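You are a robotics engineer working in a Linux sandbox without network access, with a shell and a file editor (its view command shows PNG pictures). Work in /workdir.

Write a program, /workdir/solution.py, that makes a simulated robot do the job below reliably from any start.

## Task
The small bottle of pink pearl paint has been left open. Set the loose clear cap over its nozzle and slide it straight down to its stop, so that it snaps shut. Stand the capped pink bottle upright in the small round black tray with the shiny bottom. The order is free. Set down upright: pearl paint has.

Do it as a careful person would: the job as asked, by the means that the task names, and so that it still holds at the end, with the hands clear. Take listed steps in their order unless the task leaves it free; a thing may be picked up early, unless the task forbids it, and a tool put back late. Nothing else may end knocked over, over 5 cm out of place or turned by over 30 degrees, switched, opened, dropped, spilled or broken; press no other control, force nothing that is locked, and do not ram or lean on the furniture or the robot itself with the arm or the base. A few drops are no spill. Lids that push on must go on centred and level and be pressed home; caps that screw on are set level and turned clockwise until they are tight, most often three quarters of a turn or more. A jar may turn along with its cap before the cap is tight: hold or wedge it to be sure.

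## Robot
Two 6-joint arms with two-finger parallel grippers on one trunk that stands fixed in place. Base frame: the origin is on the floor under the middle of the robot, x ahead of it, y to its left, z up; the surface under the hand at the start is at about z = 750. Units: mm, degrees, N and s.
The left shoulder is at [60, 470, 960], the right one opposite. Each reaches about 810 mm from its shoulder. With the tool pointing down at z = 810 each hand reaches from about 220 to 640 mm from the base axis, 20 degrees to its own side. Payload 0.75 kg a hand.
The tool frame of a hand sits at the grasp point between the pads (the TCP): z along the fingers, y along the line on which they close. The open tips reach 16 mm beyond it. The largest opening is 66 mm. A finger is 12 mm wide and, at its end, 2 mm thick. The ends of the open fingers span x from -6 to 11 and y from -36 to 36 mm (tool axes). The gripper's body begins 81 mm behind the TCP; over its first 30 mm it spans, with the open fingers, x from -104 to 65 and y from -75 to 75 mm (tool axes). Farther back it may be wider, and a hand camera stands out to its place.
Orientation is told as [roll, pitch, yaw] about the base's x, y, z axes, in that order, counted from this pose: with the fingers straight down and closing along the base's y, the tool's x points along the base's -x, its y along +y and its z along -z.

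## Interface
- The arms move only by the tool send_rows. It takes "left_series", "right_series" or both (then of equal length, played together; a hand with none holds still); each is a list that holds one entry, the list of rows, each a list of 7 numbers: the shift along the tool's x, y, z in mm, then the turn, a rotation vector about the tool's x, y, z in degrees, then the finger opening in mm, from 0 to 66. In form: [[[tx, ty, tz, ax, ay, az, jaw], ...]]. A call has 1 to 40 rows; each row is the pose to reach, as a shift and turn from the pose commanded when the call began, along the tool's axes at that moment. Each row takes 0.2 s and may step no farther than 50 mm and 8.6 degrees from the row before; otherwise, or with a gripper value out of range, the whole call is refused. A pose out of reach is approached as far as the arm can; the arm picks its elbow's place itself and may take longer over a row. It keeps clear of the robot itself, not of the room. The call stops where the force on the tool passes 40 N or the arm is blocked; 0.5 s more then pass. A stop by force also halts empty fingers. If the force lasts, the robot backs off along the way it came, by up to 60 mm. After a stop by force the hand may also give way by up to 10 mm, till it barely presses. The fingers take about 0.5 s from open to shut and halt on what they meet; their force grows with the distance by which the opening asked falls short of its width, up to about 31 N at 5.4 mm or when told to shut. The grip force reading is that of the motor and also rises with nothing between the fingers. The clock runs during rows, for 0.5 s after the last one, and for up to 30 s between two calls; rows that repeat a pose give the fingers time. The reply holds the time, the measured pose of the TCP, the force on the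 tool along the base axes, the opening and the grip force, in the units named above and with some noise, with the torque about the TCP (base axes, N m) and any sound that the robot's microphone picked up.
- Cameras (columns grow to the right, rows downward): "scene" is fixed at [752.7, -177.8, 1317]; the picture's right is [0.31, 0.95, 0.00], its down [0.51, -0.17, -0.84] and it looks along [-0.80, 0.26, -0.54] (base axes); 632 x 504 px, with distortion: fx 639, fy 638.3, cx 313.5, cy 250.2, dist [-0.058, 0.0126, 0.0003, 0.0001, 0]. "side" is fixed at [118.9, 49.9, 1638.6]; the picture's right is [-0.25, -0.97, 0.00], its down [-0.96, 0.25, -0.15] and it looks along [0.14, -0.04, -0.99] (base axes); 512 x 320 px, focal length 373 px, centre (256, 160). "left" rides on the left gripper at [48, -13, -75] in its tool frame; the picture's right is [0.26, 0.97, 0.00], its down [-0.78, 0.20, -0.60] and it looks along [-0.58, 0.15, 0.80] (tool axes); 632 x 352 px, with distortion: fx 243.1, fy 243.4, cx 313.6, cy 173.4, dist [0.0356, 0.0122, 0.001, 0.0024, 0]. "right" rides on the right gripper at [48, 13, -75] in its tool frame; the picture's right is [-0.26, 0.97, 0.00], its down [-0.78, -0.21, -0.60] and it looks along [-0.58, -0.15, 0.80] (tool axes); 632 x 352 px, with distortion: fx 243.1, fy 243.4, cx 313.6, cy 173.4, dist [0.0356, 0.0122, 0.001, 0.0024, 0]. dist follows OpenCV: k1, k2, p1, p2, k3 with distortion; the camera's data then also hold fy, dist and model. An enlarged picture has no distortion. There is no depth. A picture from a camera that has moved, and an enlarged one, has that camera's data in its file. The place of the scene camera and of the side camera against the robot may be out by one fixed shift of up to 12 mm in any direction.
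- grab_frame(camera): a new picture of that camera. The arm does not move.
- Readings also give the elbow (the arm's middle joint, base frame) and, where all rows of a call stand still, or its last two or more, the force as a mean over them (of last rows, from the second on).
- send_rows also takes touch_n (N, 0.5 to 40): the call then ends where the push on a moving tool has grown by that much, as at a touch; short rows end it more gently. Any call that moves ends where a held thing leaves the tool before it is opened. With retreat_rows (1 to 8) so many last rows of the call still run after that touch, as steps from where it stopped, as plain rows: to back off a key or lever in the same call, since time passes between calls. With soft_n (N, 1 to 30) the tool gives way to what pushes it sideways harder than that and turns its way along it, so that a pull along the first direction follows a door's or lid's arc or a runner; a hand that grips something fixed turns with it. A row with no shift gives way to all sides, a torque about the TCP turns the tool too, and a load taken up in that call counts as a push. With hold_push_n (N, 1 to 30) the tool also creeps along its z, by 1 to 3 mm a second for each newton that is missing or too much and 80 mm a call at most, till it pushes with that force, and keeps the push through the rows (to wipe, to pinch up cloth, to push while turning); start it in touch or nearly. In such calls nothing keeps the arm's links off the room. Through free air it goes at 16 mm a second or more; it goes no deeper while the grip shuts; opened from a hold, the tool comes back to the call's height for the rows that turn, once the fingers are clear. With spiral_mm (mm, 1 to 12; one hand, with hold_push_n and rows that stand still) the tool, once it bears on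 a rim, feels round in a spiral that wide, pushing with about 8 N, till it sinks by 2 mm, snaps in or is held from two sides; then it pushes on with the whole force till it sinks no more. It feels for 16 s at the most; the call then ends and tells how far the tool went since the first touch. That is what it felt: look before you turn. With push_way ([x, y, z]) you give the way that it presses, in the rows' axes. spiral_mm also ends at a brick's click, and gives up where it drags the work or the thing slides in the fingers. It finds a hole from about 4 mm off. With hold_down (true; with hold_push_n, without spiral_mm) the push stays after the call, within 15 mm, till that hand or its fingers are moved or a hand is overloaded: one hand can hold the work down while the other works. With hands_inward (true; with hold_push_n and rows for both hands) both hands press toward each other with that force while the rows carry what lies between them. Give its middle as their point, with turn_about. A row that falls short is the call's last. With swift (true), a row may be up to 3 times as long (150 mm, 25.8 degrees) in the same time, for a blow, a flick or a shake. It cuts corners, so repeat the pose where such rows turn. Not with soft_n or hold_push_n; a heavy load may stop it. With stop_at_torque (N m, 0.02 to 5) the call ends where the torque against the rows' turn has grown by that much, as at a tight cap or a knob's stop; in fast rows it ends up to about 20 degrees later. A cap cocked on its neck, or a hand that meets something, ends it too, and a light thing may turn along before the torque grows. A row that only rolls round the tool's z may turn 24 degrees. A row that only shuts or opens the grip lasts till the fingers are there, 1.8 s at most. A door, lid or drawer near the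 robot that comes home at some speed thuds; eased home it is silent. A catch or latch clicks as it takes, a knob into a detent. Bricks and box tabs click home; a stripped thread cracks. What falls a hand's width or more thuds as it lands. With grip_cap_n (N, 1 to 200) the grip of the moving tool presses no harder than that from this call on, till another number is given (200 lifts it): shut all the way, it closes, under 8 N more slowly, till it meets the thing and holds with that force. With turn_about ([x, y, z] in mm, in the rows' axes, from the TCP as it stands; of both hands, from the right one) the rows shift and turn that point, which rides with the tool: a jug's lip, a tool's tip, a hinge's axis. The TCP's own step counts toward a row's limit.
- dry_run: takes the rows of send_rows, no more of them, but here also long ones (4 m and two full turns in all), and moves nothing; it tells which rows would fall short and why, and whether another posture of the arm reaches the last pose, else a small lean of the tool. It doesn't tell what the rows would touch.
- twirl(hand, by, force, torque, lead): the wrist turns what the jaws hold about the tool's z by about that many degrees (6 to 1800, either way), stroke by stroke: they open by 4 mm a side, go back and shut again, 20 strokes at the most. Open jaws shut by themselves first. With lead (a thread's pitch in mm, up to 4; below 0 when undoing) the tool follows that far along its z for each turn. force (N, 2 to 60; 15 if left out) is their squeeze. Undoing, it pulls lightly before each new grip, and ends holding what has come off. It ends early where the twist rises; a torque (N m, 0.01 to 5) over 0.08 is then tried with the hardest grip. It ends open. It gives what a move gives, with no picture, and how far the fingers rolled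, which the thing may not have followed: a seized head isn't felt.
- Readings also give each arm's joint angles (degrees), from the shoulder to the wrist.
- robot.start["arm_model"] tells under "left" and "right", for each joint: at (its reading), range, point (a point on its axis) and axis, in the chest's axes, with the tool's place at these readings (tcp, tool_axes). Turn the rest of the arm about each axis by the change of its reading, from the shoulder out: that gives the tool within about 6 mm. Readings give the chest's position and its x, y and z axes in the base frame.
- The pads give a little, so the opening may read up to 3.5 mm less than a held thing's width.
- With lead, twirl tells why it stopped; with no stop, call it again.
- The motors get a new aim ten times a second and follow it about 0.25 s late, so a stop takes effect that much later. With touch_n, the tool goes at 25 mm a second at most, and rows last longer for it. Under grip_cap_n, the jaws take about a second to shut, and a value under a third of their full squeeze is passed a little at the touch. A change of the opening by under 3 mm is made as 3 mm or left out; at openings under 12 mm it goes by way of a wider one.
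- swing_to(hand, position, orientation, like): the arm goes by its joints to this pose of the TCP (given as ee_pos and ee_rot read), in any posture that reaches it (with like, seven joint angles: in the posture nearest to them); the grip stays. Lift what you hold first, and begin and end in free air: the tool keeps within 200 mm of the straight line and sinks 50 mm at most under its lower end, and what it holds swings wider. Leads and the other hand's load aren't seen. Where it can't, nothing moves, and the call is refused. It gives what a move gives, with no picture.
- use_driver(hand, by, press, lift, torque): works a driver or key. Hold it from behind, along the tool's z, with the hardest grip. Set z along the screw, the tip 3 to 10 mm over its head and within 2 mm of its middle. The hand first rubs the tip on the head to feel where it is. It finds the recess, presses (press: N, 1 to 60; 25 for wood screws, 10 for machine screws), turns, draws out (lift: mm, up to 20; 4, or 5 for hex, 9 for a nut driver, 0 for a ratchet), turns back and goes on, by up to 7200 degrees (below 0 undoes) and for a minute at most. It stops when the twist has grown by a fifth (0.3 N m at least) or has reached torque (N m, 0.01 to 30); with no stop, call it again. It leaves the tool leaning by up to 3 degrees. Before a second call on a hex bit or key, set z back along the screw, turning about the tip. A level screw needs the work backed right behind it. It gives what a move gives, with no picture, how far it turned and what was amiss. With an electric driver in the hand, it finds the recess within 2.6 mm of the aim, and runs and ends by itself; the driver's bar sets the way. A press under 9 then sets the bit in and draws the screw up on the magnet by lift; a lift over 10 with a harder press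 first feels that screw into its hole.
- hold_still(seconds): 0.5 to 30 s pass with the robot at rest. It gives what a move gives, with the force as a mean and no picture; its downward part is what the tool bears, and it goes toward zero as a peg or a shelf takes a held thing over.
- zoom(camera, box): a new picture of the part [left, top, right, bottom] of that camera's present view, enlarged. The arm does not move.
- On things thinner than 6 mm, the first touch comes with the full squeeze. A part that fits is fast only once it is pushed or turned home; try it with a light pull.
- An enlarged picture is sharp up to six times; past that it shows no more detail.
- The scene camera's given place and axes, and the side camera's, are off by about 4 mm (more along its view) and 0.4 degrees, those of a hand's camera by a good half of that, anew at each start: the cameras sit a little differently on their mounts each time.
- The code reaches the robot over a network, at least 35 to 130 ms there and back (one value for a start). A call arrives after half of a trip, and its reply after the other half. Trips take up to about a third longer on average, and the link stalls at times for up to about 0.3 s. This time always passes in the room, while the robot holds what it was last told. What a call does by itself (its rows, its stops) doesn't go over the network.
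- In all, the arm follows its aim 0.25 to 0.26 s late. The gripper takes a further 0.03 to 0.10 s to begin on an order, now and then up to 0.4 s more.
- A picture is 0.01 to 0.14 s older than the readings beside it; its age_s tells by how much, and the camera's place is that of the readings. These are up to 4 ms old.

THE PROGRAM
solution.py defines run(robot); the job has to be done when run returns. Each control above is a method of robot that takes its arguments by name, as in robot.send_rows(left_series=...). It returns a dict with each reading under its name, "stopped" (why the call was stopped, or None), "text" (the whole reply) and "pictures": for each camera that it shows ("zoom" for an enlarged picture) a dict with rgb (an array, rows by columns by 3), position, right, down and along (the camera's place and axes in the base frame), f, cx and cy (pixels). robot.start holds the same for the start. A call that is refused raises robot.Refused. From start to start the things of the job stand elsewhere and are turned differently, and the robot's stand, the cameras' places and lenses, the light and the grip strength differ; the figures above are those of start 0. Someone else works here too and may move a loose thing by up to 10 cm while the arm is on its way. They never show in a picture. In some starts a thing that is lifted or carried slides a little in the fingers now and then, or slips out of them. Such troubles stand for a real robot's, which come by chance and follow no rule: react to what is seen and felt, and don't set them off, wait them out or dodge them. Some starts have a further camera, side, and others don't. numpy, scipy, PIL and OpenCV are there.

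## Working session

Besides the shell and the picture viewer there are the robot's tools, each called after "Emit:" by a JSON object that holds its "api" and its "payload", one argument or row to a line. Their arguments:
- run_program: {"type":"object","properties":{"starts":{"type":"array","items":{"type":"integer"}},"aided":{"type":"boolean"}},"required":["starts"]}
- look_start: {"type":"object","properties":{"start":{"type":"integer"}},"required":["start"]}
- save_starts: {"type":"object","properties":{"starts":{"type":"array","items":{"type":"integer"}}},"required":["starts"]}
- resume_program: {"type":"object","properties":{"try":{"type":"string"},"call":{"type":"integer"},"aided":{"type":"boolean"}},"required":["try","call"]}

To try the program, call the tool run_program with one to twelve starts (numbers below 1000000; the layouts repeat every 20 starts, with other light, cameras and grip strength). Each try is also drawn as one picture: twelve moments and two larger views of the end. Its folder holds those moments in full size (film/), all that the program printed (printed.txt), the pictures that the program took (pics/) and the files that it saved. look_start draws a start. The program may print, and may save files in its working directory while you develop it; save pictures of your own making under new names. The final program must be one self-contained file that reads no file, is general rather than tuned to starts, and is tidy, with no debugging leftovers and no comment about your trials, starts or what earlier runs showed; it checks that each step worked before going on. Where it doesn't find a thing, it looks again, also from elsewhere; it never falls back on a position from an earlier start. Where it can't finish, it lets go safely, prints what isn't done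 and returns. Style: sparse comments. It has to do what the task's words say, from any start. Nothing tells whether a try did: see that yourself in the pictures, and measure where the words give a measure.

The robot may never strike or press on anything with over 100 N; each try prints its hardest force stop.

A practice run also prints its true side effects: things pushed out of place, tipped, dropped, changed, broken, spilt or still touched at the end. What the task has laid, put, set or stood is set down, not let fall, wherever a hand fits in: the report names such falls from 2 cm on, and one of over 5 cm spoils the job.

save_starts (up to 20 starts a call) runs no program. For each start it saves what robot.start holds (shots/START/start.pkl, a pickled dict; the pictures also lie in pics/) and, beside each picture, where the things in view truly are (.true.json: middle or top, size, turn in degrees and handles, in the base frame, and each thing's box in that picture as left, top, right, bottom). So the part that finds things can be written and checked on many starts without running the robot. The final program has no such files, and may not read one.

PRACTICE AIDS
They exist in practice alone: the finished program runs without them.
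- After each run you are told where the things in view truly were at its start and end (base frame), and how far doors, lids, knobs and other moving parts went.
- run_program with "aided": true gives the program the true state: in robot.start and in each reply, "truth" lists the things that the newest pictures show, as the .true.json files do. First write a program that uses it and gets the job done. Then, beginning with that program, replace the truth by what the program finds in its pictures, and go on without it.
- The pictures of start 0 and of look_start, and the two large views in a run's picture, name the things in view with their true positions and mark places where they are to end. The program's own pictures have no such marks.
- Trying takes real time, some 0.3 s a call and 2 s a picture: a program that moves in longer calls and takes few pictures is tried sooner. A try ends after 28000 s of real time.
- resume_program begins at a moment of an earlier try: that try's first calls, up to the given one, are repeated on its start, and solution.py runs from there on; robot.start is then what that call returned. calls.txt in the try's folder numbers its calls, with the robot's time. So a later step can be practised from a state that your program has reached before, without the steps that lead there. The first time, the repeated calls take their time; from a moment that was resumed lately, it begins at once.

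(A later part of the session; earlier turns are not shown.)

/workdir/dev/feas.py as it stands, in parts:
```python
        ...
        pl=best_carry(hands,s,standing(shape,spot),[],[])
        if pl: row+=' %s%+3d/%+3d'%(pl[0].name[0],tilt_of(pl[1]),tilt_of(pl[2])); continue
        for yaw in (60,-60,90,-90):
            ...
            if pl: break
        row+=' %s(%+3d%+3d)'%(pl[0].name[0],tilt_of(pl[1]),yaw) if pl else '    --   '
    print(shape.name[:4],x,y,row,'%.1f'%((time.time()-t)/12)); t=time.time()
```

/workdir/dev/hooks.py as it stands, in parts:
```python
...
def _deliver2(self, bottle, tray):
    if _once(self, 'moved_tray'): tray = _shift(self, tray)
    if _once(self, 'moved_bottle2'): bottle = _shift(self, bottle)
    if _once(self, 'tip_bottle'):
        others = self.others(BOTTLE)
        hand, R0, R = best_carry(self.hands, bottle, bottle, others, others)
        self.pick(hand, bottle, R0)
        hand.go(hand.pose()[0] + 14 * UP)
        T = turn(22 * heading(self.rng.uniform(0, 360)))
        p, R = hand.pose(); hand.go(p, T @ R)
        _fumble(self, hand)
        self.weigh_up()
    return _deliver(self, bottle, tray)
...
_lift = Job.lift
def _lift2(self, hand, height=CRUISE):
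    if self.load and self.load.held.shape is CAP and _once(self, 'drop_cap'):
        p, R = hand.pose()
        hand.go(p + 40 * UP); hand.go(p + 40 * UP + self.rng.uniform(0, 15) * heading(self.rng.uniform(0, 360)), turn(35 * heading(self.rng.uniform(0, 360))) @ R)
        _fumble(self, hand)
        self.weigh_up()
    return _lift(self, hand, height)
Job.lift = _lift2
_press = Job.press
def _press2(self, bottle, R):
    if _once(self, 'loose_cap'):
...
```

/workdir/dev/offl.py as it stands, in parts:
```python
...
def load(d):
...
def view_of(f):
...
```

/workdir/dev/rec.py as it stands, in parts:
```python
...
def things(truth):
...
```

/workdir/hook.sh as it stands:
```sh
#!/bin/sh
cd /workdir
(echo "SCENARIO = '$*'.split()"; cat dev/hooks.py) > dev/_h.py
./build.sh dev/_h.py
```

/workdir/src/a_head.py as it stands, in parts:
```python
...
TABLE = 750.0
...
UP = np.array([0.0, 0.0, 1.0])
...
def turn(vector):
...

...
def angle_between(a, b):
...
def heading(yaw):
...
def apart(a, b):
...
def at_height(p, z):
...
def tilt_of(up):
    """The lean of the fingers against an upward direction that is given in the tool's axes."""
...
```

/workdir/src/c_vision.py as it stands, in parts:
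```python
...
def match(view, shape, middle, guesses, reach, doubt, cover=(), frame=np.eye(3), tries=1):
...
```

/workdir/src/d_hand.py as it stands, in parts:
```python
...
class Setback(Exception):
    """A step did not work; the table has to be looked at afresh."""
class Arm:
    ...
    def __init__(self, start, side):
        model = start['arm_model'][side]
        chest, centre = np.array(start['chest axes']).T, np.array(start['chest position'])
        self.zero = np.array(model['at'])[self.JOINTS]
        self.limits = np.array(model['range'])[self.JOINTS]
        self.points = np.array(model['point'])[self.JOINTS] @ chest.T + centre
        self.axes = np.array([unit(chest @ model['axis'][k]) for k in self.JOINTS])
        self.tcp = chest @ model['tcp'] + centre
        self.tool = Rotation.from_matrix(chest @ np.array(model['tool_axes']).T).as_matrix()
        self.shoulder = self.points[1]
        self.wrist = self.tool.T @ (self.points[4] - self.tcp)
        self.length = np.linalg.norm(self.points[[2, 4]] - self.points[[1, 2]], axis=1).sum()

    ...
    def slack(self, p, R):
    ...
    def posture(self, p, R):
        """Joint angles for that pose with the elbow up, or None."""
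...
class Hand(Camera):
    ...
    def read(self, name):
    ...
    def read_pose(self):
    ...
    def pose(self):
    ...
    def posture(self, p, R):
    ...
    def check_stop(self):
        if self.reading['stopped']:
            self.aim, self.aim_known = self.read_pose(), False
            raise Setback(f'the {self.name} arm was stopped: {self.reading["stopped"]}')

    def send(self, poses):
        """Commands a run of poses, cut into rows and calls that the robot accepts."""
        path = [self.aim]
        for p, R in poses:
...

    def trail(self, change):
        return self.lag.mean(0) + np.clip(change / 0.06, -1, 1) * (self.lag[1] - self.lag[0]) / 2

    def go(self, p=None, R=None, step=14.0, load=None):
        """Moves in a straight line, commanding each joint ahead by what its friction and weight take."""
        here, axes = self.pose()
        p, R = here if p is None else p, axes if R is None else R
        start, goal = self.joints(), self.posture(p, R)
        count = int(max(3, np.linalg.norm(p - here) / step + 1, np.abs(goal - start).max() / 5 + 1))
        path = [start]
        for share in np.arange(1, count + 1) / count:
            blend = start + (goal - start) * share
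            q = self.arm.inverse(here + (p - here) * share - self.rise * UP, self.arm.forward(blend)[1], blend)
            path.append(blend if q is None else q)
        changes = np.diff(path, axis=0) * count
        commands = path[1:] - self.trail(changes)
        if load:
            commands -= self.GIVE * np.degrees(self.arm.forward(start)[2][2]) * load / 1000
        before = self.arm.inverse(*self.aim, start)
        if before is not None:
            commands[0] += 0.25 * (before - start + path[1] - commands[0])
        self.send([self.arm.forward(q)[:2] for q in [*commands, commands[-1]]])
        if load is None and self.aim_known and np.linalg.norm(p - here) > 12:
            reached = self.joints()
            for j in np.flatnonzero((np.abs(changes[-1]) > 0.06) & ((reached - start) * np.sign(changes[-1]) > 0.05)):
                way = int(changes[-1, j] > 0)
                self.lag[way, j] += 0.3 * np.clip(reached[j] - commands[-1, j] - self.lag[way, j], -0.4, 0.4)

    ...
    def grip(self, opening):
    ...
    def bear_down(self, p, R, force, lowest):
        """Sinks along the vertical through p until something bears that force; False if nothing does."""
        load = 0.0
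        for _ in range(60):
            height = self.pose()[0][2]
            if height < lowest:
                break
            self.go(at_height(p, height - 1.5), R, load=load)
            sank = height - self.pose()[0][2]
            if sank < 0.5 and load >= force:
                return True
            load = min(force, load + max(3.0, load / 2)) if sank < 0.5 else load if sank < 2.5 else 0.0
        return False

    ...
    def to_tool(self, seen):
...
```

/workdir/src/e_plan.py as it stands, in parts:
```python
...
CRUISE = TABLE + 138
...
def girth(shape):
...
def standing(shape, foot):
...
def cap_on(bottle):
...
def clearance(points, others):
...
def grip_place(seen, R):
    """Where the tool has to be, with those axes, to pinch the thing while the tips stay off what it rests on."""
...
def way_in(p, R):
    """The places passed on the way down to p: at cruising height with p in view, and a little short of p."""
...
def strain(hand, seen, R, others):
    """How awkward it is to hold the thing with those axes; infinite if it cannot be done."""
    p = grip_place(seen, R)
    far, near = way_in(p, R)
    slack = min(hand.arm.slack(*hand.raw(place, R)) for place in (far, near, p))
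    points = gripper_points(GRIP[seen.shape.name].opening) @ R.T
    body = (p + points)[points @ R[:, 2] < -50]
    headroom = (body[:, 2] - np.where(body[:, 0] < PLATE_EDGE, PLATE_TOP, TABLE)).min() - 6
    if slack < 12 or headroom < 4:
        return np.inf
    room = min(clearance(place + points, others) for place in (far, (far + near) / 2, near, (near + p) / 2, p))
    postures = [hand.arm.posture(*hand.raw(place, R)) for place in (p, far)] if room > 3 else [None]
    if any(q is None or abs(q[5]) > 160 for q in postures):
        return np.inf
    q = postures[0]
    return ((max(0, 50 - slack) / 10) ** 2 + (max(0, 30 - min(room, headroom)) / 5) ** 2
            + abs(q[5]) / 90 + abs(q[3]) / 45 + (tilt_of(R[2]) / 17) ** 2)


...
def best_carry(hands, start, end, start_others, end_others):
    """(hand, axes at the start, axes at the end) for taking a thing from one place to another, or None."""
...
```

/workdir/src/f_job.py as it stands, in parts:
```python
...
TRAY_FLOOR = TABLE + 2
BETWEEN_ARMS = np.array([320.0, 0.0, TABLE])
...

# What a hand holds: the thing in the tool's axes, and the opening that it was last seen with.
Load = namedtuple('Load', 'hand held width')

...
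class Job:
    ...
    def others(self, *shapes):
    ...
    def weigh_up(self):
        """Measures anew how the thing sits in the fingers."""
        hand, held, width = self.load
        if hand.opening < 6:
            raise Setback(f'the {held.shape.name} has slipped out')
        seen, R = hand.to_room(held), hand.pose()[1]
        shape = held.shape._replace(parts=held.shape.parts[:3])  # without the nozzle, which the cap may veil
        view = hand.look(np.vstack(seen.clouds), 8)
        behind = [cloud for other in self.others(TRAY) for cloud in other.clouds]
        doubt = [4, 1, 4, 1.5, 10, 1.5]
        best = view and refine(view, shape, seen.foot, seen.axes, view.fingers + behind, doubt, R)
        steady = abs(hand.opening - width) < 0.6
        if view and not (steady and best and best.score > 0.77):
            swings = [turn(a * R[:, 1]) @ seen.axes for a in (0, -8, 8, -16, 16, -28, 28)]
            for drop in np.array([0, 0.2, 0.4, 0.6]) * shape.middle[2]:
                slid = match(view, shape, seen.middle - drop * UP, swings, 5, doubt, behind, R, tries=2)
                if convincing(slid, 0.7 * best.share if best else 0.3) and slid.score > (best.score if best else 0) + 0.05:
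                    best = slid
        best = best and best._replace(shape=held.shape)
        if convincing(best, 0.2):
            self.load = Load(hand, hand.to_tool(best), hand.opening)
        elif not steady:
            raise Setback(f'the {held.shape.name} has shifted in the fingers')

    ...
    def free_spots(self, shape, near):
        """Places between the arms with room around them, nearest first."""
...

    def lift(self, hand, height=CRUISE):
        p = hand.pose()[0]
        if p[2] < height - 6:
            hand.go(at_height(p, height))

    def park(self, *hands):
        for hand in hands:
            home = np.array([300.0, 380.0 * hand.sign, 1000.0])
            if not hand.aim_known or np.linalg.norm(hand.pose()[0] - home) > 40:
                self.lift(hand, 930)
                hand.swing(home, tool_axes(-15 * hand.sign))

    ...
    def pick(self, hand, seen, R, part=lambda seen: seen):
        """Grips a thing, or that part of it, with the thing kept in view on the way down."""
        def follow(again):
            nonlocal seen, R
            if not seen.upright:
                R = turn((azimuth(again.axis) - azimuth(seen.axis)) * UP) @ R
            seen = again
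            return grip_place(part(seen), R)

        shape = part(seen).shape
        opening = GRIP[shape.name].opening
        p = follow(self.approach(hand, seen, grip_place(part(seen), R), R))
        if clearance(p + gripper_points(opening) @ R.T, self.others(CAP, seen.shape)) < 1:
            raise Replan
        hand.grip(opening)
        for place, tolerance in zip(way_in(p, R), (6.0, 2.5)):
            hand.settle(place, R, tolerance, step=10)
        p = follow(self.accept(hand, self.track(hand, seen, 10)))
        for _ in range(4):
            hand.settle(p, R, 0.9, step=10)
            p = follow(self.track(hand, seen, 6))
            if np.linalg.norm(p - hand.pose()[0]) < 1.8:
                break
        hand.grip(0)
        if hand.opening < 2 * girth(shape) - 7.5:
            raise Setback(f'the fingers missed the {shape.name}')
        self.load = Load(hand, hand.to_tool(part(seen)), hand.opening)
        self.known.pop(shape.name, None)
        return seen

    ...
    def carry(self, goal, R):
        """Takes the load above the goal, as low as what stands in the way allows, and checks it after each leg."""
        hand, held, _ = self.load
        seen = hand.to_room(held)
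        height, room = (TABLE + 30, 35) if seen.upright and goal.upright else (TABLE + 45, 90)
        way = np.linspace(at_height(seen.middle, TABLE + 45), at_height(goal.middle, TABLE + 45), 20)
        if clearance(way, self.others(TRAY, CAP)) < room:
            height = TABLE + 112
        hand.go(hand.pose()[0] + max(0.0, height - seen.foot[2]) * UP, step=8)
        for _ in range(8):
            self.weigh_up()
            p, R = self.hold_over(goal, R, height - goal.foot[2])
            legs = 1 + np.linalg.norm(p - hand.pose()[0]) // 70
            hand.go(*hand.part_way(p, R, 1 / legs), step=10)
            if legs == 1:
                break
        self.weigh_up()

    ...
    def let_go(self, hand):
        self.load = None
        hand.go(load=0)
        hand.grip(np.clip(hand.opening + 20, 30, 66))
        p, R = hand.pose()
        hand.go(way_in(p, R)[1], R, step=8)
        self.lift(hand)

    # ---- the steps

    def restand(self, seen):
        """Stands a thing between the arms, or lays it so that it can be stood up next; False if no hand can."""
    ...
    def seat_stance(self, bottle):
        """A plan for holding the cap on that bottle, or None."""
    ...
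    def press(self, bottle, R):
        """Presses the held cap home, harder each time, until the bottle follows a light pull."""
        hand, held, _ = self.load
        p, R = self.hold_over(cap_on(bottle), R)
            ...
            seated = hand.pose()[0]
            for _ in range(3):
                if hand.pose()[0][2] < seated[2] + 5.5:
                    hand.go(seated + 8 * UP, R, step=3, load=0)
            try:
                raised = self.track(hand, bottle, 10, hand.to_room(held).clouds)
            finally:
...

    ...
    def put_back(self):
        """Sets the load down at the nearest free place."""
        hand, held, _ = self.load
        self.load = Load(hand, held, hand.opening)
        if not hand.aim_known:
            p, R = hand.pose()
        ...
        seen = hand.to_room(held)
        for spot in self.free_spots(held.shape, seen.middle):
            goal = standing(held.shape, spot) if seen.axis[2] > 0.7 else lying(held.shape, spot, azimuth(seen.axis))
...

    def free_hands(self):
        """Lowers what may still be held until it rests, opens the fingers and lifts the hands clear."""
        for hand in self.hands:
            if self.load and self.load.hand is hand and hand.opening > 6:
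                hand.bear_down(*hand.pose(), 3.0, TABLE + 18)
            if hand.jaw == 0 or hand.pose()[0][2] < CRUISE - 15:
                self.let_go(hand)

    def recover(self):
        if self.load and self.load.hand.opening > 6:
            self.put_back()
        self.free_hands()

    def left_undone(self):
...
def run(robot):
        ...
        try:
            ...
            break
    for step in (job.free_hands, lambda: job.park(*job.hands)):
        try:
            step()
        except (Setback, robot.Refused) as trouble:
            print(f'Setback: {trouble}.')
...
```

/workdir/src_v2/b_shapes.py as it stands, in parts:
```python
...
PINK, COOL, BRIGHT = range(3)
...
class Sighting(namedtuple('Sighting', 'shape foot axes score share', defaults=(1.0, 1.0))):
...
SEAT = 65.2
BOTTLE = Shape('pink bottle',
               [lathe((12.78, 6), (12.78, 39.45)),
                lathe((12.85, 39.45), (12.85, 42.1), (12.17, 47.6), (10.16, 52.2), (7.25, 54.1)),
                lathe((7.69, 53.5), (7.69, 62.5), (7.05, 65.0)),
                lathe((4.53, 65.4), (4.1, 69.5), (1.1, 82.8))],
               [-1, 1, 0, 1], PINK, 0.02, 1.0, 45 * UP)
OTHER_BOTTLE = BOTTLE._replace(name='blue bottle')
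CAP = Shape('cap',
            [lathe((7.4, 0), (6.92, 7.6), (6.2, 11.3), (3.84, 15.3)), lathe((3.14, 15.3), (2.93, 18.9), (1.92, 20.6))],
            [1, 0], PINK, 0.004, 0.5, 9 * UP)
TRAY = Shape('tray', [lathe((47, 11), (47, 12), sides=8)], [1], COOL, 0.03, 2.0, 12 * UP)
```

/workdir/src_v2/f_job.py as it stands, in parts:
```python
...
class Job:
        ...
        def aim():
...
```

```bash
cd /workdir && cat > dev/w4.py <<'EOF'
import sys,time; sys.path.insert(0,'/workdir/dev')
from offl import *
V={'old':BOTTLE,
   'nonozzle':BOTTLE._replace(signs=[-1,1,0,0]),
   'capped':BOTTLE._replace(parts=BOTTLE.parts[:3]+[p+SEAT*UP for p in CAP.parts],signs=[-1,1,0,0,0]),
   'stub':BOTTLE._replace(parts=BOTTLE.parts[:3],signs=[-1,1,0]),}
rng=np.random.default_rng(0)
out={}
for d in sorted(glob.glob('/workdir/runs/020_start7*')+glob.glob('/workdir/runs/021_*')):
    F=load(d)
    pressed=[int(l.split()[1]) for l in open(d+'/log.txt') if '>> press' in l][0]
    for f in F:
        if f['name']!='pink bottle' or f['who'] not in('track','identify') or not f['fit']: continue
        b=Sighting(BOTTLE,*f['fit']); v=view_of(f)
        cover=f['cover'][len(v.fingers):]
        kind=('wrong' if b.score<0.42 else 'capped' if f['call']>pressed else 'open', f['who'])
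        mid=b.middle+rng.normal(0,2,3)
        for k,S in V.items():
            s=match(v,S,mid,[turn(rng.normal(0,1,3))@b.axes],6,[10,10,8,4,4,4],cover)
            if s: out.setdefault(kind,{}).setdefault(k,[]).append((s.score,np.linalg.norm(s.foot-b.foot),angle_between(s.axis,b.axis)))
for kind in sorted(out):
    for k in V:
        a=np.array(out[kind][k]); print(kind,k,len(a),'score',np.percentile(a[:,0],[0,10,50,100]),'dfoot',np.percentile(a[:,1],[50,90,100]),'dang',np.percentile(a[:,2],[50,90,100]))
EOF
python3 dev/w4.py
```

```text
('capped', 'identify') old 26 score [0.61 0.63 0.69 0.74] dfoot [0.03 0.07 0.1 ] dang [0.01 0.03 0.04]
('capped', 'identify') nonozzle 26 score [0.57 0.64 0.72 0.77] dfoot [0.02 0.06 0.13] dang [0.01 0.02 0.08]
('capped', 'identify') capped 26 score [0.57 0.65 0.72 0.78] dfoot [0.24 0.48 1.03] dang [0.2  0.28 0.35]
('capped', 'identify') stub 26 score [0.57 0.63 0.72 0.76] dfoot [0.08 0.34 0.69] dang [0.06 0.41 0.78]
('capped', 'track') old 43 score [0.5  0.52 0.62 0.74] dfoot [0.01 0.04 0.06] dang [0.01 0.03 0.05]
('capped', 'track') nonozzle 43 score [0.59 0.64 0.69 0.75] dfoot [0.02 0.04 0.08] dang [0.01 0.02 0.03]
('capped', 'track') capped 43 score [0.6  0.65 0.69 0.75] dfoot [0.25 0.48 0.64] dang [0.17 0.26 0.3 ]
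('capped', 'track') stub 43 score [0.59 0.64 0.69 0.75] dfoot [0.06 0.12 0.48] dang [0.06 0.11 0.35]
('open', 'identify') old 43 score [0.7  0.71 0.76 0.79] dfoot [0.03 0.1  0.67] dang [0.01 0.03 0.13]
('open', 'identify') nonozzle 43 score [0.64 0.66 0.72 0.76] dfoot [0.03 0.1  0.46] dang [0.01 0.03 0.1 ]
('open', 'identify') capped 43 score [0.48 0.5  0.71 0.75] dfoot [0.4  3.7  4.08] dang [0.22 3.87 4.47]
('open', 'identify') stub 43 score [0.57 0.65 0.72 0.75] dfoot [0.1  0.21 1.17] dang [0.07 0.11 1.32]
('open', 'track') old 39 score [0.68 0.7  0.73 0.78] dfoot [0.01 0.04 0.06] dang [0.01 0.02 0.03]
('open', 'track') nonozzle 39 score [0.63 0.66 0.69 0.75] dfoot [0.02 0.03 0.05] dang [0.01 0.02 0.04]
('open', 'track') capped 39 score [0.63 0.66 0.69 0.75] dfoot [0.13 0.25 4.15] dang [0.2  0.35 2.28]
('open', 'track') stub 39 score [0.63 0.65 0.69 0.76] dfoot [0.08 0.17 0.26] dang [0.07 0.11 0.17]
('wrong', 'identify') old 75 score [0.13 0.19 0.23 0.39] dfoot [ 2.61  7.36 20.87] dang [1.53 4.47 6.78]
('wrong', 'identify') nonozzle 75 score [0.1  0.17 0.22 0.47] dfoot [ 3.21  9.41 14.4 ] dang [2.39 5.51 8.89]
('wrong', 'identify') capped 75 score [0.09 0.16 0.21 0.48] dfoot [ 3.23  8.26 11.61] dang [2.67 5.74 9.35]
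('wrong', 'identify') stub 75 score [0.09 0.16 0.21 0.47] dfoot [ 2.74  8.61 15.39] dang [2.67 5.18 9.21]
```

```bash
cd /workdir && python3 - <<'EOF'
def sub(path, old, new):
    s=open(path).read(); assert s.count(old)==1,(path,old,s.count(old)); open(path,'w').write(s.replace(old,new))
sub('src/b_shapes.py','[-1, 1, 0, 1], PINK','[-1, 1, 0, 0.4], PINK')
sub('src/d_hand.py','''        self.limits = np.array(model['range'])[self.JOINTS]
''','''        self.limits = np.array(model['range'], float)[self.JOINTS]
        self.limits[4, 0] = 4.0  # a straight wrist would flip over
''')
sub('src/d_hand.py','''        if self.reading['stopped']:
            self.aim, self.aim_known = self.read_pose(), False
            raise Setback(f'the {self.name} arm was stopped: {self.reading["stopped"]}')
''','''        if self.reading['stopped']:
            self.abandon(f'was stopped: {self.reading["stopped"]}')

    def abandon(self, why):
        self.aim, self.aim_known = self.read_pose(), False
        raise Setback(f'the {self.name} arm {why}')
''')
sub('src/d_hand.py','''    def trail(self, change):''','''    def shift(self, by):
        self.send([(self.aim[0] + by, self.aim[1])])

    def trail(self, change):''')
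sub('src/d_hand.py','''        if load is None and self.aim_known and np.linalg.norm(p - here) > 12:
''','''        if np.linalg.norm(self.pose()[0] - p) > 25:
            self.abandon('does not follow')
        if load is None and self.aim_known and np.linalg.norm(p - here) > 12:
''')
sub('src/e_plan.py','''    if any(q is None or abs(q[5]) > 160 for q in postures):
        return np.inf
    q = postures[0]
    return ((max(0, 50 - slack) / 10) ** 2 + (max(0, 30 - min(room, headroom)) / 5) ** 2
            + abs(q[5]) / 90''','''    if any(q is None or abs(q[5]) > 160 or q[4] < 20 for q in postures):
        return np.inf
    q = postures[0]
    return ((max(0, 50 - slack) / 10) ** 2 + (max(0, 30 - min(room, headroom)) / 5) ** 2 + (max(0, 40 - q[4]) / 10) ** 2
            + abs(q[5]) / 90''')
sub('src/f_job.py','''# What a hand holds: the thing in the tool's axes, and the opening that it was last seen with.
Load = namedtuple('Load', 'hand held width')''','''# What a hand holds: the thing in the tool's axes, the opening that it was last seen with, and where it came from.
Load = namedtuple('Load', 'hand held width origin')''')
s=open('src/f_job.py').read()
s=s.replace('hand, held, width = self.load','hand, held, width, _ = self.load').replace('hand, held, _ = self.load','hand, held, *_ = self.load')
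open('src/f_job.py','w').write(s)
sub('src/f_job.py','self.load = Load(hand, hand.to_tool(best), hand.opening)','self.load = self.load._replace(held=hand.to_tool(best), width=hand.opening)')
sub('src/f_job.py','self.load = Load(hand, hand.to_tool(part(seen)), hand.opening)','self.load = Load(hand, hand.to_tool(part(seen)), hand.opening, at_height(seen.middle, TABLE))')
sub('src/f_job.py','''    def lift(self, hand, height=CRUISE):
        p = hand.pose()[0]
        if p[2] < height - 6:
            hand.go(at_height(p, height))
''','''    def lift(self, hand):
        p = hand.pose()[0]
        if p[2] < CRUISE - 6:
            hand.go(at_height(p, CRUISE))
''')
sub('src/f_job.py','''                self.lift(hand, 930)
''','''                if hand.pose()[0][2] < 925:
                    hand.shift((945 - hand.pose()[0][2]) * UP)
''')
sub('src/f_job.py','''        if clearance(way, self.others(TRAY, CAP)) < room:''','''        if BOTTLE.name in self.lost or clearance(way, self.others(TRAY, CAP)) < room:''')
sub('src/f_job.py','''        hand.grip(np.clip(hand.opening + 20, 30, 66))
        p, R = hand.pose()
        hand.go(way_in(p, R)[1], R, step=8)''','''        hand.grip(hand.opening + 20)
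        p, R = hand.pose()
        hand.go(way_in(p, R)[1], R, step=8)''')
sub('src/f_job.py','''        """Sets the load down at the nearest free place."""
        hand, held, *_ = self.load
        self.load = Load(hand, held, hand.opening)
''','''        """Sets the load down where it came from, or else at the nearest free place."""
        hand, held, _, origin = self.load
        self.load = self.load._replace(width=hand.opening)
''')
sub('src/f_job.py','for spot in self.free_spots(held.shape, seen.middle):','for spot in [origin] + self.free_spots(held.shape, seen.middle):')
sub('src/f_job.py','''        """Lowers what may still be held until it rests, opens the fingers and lifts the hands clear."""
        for hand in self.hands:
            if self.load and self.load.hand is hand and hand.opening > 6:
                hand.bear_down(*hand.pose(), 3.0, TABLE + 18)
            if hand.jaw == 0 or hand.pose()[0][2] < CRUISE - 15:
                self.let_go(hand)

    def recover(self):
        if self.load and self.load.hand.opening > 6:
            self.put_back()
        self.free_hands()
''','''        """Lowers what may still be held until it rests, lets go and takes the hands away."""
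        load, self.load = self.load, None
        if load and load.hand.opening > 6:
            load.hand.bear_down(*load.hand.pose(), 3.0, TABLE + 18)
        for hand in self.hands:
            if hand.jaw == 0 or hand.pose()[0][2] < CRUISE - 15:
                hand.grip(np.clip(hand.opening + 20, 30, 66))
                hand.shift(-42 * hand.pose()[1][:, 2])
        self.park(*self.hands)

    def recover(self):
        if self.load and self.load.hand.opening > 6:
            self.put_back()
        self.free_hands()
''')
sub('src/f_job.py','''    for step in (job.free_hands, lambda: job.park(*job.hands)):
        try:
            step()
        except''','''    for _ in range(3):
        try:
            job.free_hands()
            break
        except''')
sub('dev/hooks.py','hand, held, _ = self.load','hand, held, *_ = self.load')
sub('dev/hooks.py','def _lift2(self, hand, height=CRUISE):','def _lift2(self, hand):')
sub('dev/hooks.py','_lift(self, hand, height)','_lift(self, hand)')
sub('dev/hooks.py','''        hand.go(p + 40 * UP); hand.go(p + 40 * UP + self.rng.uniform(0, 15) * heading(self.rng.uniform(0, 360)), turn(35 * heading(self.rng.uniform(0, 360))) @ R)
''','''        hand.go(p + 40 * UP)
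        for _ in range(50):
            R1 = turn(35 * heading(self.rng.uniform(0, 360))) @ R
            q = hand.arm.posture(p + 40 * UP, R1)
            if q is not None and q[4] > 30 and hand.arm.slack(p + 40 * UP, R1) > 25: break
        hand.go(p + 40 * UP, R1)
''')
sub('dev/hooks.py','''        T = turn(22 * heading(self.rng.uniform(0, 360)))
        p, R = hand.pose(); hand.go(p, T @ R)
''','''        p, R = hand.pose()
        for _ in range(50):
            R1 = turn(42 * heading(self.rng.uniform(0, 360))) @ R
            q = hand.arm.posture(p, R1)
            if q is not None and q[4] > 30 and hand.arm.slack(p, R1) > 25 and R1[2, 2] < -0.7 and abs(R1[2, 1]) < 0.3: break
        hand.go(p, R1)
''')
sub('dev/feas.py',"tilt_of(pl[1]),tilt_of(pl[2])","tilt_of(pl[1][2]),tilt_of(pl[2][2])")
sub('dev/feas.py',"tilt_of(pl[1]),yaw","tilt_of(pl[1][2]),yaw")
EOF
python3 dev/feas.py
```

```text
pink 225 0  l-35/+54 l-35/+54 l-35/+54 r( +0+60) r( +0+60) r( +0+60) r( +0+60) r( +0+60) l( -5+60) l( -5+60) r-35/+54 r-35/+54 0.6
pink 330 -150  r-35/+54 r-35/+54 r-35/+54 r-35/+54 r+47/-42 r+47/-42 r+47/-42 r( -5+60) r+47/-42 r-35/+54 r-35/+54 r-35/+54 0.2
pink 330 0  r( +0+60) l-35/+54 l-35/+54 l-35/+54 r( +0+60) l+47/-42 l+47/-42 r+47/-42 l( -5+60) r-35/+54 r-35/+54 r-35/+54 0.3
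pink 400 50  l( +0+60) l-35/+54 l-35/+54 l-35/+54 l+47/-42 l+47/-42 l-35/+54 l-35/+54 r-35/+54 r-35/+54 r+47/-42 l( +0+60) 0.3
pink 480 0  r(+12+60) r(+18+60) r(+18+60) l-35/+54 l-35/+54 l-35/+54 l-35/+54 r-35/+54 r-35/+54 r-35/+54 l(+12+60) r( +0+60) 0.4
pink 480 -150  r( +0+60) r( +0+60) r( +0+60) r( +0+60) r-35/+54 r-35/+54 r-35/+54 r+47/-42 r+47/-42 r-35/+54 r-35/+54 r-35/+54 0.3
pink 560 -30  r(+18+60) r(+18+60) r(+18+60) r(+12+60) r(+12+60) r(+23-60) r+47/-42 r-35/+54 r-35/+54 r+47/-42 l(+30-60) r(+12+60) 0.3
pink 600 150  l(+18+60) l(-12+60) l( +0+60) l+47/-42 l-35/+54 l(+23+60) l-35/+54 l+47/-42 l( +0+60) l(-12+60) l(+18+60) l(+18+60) 0.3
cap 225 0  l-29/+42 l-29/+42 l-29/+42 l+35/-36 r( +0+60) r( +0+60) r( +0+60) r( +0+60) l( +0+60) r+35/-36 r-29/+42 r-29/+42 0.6
cap 330 -150  r-29/+42 r-29/+42 r-29/+42 r-29/+42 r+35/-36 r+35/-36 r+35/-36 r( -5+60) r+35/-36 r+41/-29 r-29/+42 r-29/+42 0.4
cap 330 0  l-23/+48 l-29/+42 l-29/+42 l-29/+42 l+35/-36 l+35/-36 r+35/-36 r+35/-36 r+35/-36 r-29/+42 r-29/+42 r-29/+42 0.3
cap 400 50  l-23/+48 l-29/+42 l-29/+42 l-29/+42 l-29/+42 l-29/+42 l-29/+42 l-29/+42 r+35/-36 r-29/+42 r+35/-36 r-23/+48 0.4
cap 480 0  r(+18+60) r(+18+60) l+35/-36 l-29/+42 l-29/+42 l-29/+42 r+41/-29 r-29/+42 r-29/+42 r-29/+42 r+35/-36 r( +0+60) 0.4
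cap 480 -150  r-23/+48 r( +0+60) r( +0+60) r-23/+48 r-29/+42 r-29/+42 r-29/+42 r-29/+42 r-29/+42 r-29/+42 r-29/+42 r-29/+42 0.4
cap 560 -30  r(+18+60) r(+24+60) r(+24+60) l+41/-29 l+35/-36 l+35/-36 r+41/-29 r+35/-36 r+35/-36 r+35/-36 l(+36-60) r(+12+60) 0.3
cap 600 150  l(+24+60) l(-18+60) l-23/+48 l+41/-29 l-29/+42 l+35/-36 l-29/+42 l+35/-36 l-23/+48 l(-18+60) l(+24+60) l(+18+60) 0.3
```

```bash
cd /workdir && python3 - <<'EOF'
def sub(path, old, new):
    s=open(path).read(); assert s.count(old)==1,(path,old,s.count(old)); open(path,'w').write(s.replace(old,new))
sub('src/d_hand.py','for _ in range(60):\n            height','for _ in range(20 + int(self.pose()[0][2] - lowest)):\n            height')
sub('src/f_job.py','3.0, TABLE + 18)','3.0, TABLE + 10)')
EOF
ls shots/0 shots/0/pics; cat > dev/feas2.py <<'EOF'
import sys,time,json; sys.path.insert(0,'/workdir/dev')
from offl import *
exec(open('/workdir/dev/rec.py').read())
rng=np.random.default_rng(1)
for n in range(int(sys.argv[1]),20,2):
    class Rb: start=pickle.load(open(f'/workdir/shots/{n}/start.pkl','rb'))
    ts={}
    for f in glob.glob(f'/workdir/shots/{n}/pics/*.true.json'):
        t=json.load(open(f)); t=t['things'] if isinstance(t,dict) else t
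        for x in t: ts[x['name'],tuple(x.get('centre',()))]=x
    T=things(list(ts.values()))
    base=dict(cap=standing(CAP,at_height(T['cap'],TABLE)),bottle=standing(BOTTLE,at_height(T['bottle'],TABLE)),tray=standing(TRAY,at_height(T['tray'],TABLE)),blue=standing(OTHER_BOTTLE,at_height(T['cap']+[40,370,0],TABLE)))
    job=Job(Rb)
    def plans(S):
        job.known={s.shape.name:s for s in S.values()}
        a=best_carry(job.hands,S['cap'],cap_on(S['bottle']),job.others(CAP),job.others(CAP,BOTTLE))
        o=job.others(BOTTLE,CAP); g=standing(BOTTLE,at_height(S['tray'].foot,TRAY_FLOOR))
        b=best_carry(job.hands,S['bottle'],g,o,o)
        return a,b,o,g
    a,b,_,_=plans(base)
    d=lambda p,s:'%s tilt %2.0f q5 %3.0f'%(p[0].name[0],tilt_of(p[1][2]),p[0].arm.posture(grip_place(s,p[1]),p[1])[4]) if p else 'NONE'
    line='%2d cap %s | bottle %s |'%(n,d(a,base['cap']),d(b,base['bottle']))
    for k in ('cap','bottle','tray'):
        for _ in range(8):
            while 1:
                s=base[k]._replace(foot=base[k].foot+rng.uniform(70,100)*heading(rng.uniform(0,360)))
                if s.foot[0]>(235 if k=='tray' else 205) and all(apart(s.foot,o.foot)>girth(s.shape)+girth(o.shape)+10 for kk,o in base.items() if kk!=k): break
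            S={**base,k:s}; a,b,o,g=plans(S)
            if not a:
                ok=[any(best_carry(job.hands,S[t],standing(S[t].shape,p),job.others(S[t].shape),job.others(S[t].shape)) for p in job.free_spots(S[t].shape,BETWEEN_ARMS)[:8]) for t in('cap','bottle')]
                line+=' [%s %s nocap seat=%s restand=%s]'%(k,s.foot[:2].round(),bool(job.seat_stance(S['bottle'])),ok)
            if not b:
                p=job.free_spots(BOTTLE,BETWEEN_ARMS)[0]
                line+=' [%s %s nodeliver %s %s]'%(k,s.foot[:2].round(),bool(best_carry(job.hands,S['bottle'],standing(BOTTLE,p),o,o)),bool(best_carry(job.hands,standing(BOTTLE,p),g,o,o)))
    print(line,flush=True)
EOF
python3 dev/feas2.py 0 > /tmp/a.txt & python3 dev/feas2.py 1 > /tmp/b.txt; wait; sort -n /tmp/a.txt /tmp/b.txt
```

```text
shots/0:
pics
start.pkl

shots/0/pics:
000_left.json
000_left.png
000_left.true.json
000_right.json
000_right.png
000_right.true.json
000_scene.json
000_scene.png
000_scene.true.json
000_side.json
000_side.png
000_side.true.json
Still running in the background as job /tmp/bash_jobs.1000/c39edd50cb2a (pid 4361).
```

```bash
cd /workdir; ls /tmp/bash_jobs.1000/c39edd50cb2a; cat /tmp/bash_jobs.1000/c39edd50cb2a/stderr; sort -n /tmp/a.txt /tmp/b.txt; ps aux | grep feas2 | head
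```

```text
pid
rc
stderr
stdout
waiter
 0 cap r tilt -0 q5  53 | bottle l tilt -0 q5  61 |
 1 cap r tilt 10 q5  47 | bottle l tilt -0 q5  56 |
 2 cap r tilt 10 q5  34 | bottle l tilt 10 q5  53 |
 3 cap r tilt 10 q5  71 | bottle r tilt 10 q5  38 |
 4 cap r tilt -0 q5  47 | bottle l tilt -0 q5  53 |
 5 cap r tilt 10 q5  41 | bottle l tilt 10 q5  59 |
 6 cap r tilt 10 q5  34 | bottle r tilt 10 q5  38 |
 7 cap r tilt 10 q5  54 | bottle r tilt 10 q5  32 |
 8 cap r tilt 10 q5  58 | bottle r tilt 10 q5  31 |
 9 cap r tilt -0 q5  46 | bottle l tilt 10 q5  59 |
10 cap r tilt 10 q5  52 | bottle l tilt 10 q5  55 |
11 cap r tilt 10 q5  45 | bottle r tilt 10 q5  43 |
12 cap r tilt 10 q5  47 | bottle l tilt -0 q5  66 |
13 cap r tilt 10 q5  40 | bottle l tilt -0 q5  60 |
14 cap r tilt -0 q5  58 | bottle l tilt -0 q5  68 |
15 cap r tilt 10 q5  64 | bottle l tilt 10 q5  61 |
16 cap r tilt -0 q5  57 | bottle l tilt 10 q5  55 |
17 cap r tilt 10 q5  39 | bottle l tilt 10 q5  58 |
18 cap r tilt 10 q5  40 | bottle r tilt 20 q5  38 |
19 cap r tilt 10 q5  37 | bottle r tilt 10 q5  40 |
agent     4501  0.0  0.0   4320  2652 ?        S    23:48   0:00 grep feas2
```

```bash
cd /workdir && grep -n "20 + int" src/d_hand.py; ./hook.sh drop_cap tip_bottle
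```

```text
224:        for _ in range(20 + int(self.pose()[0][2] - lowest)):
1386 solution.py
```

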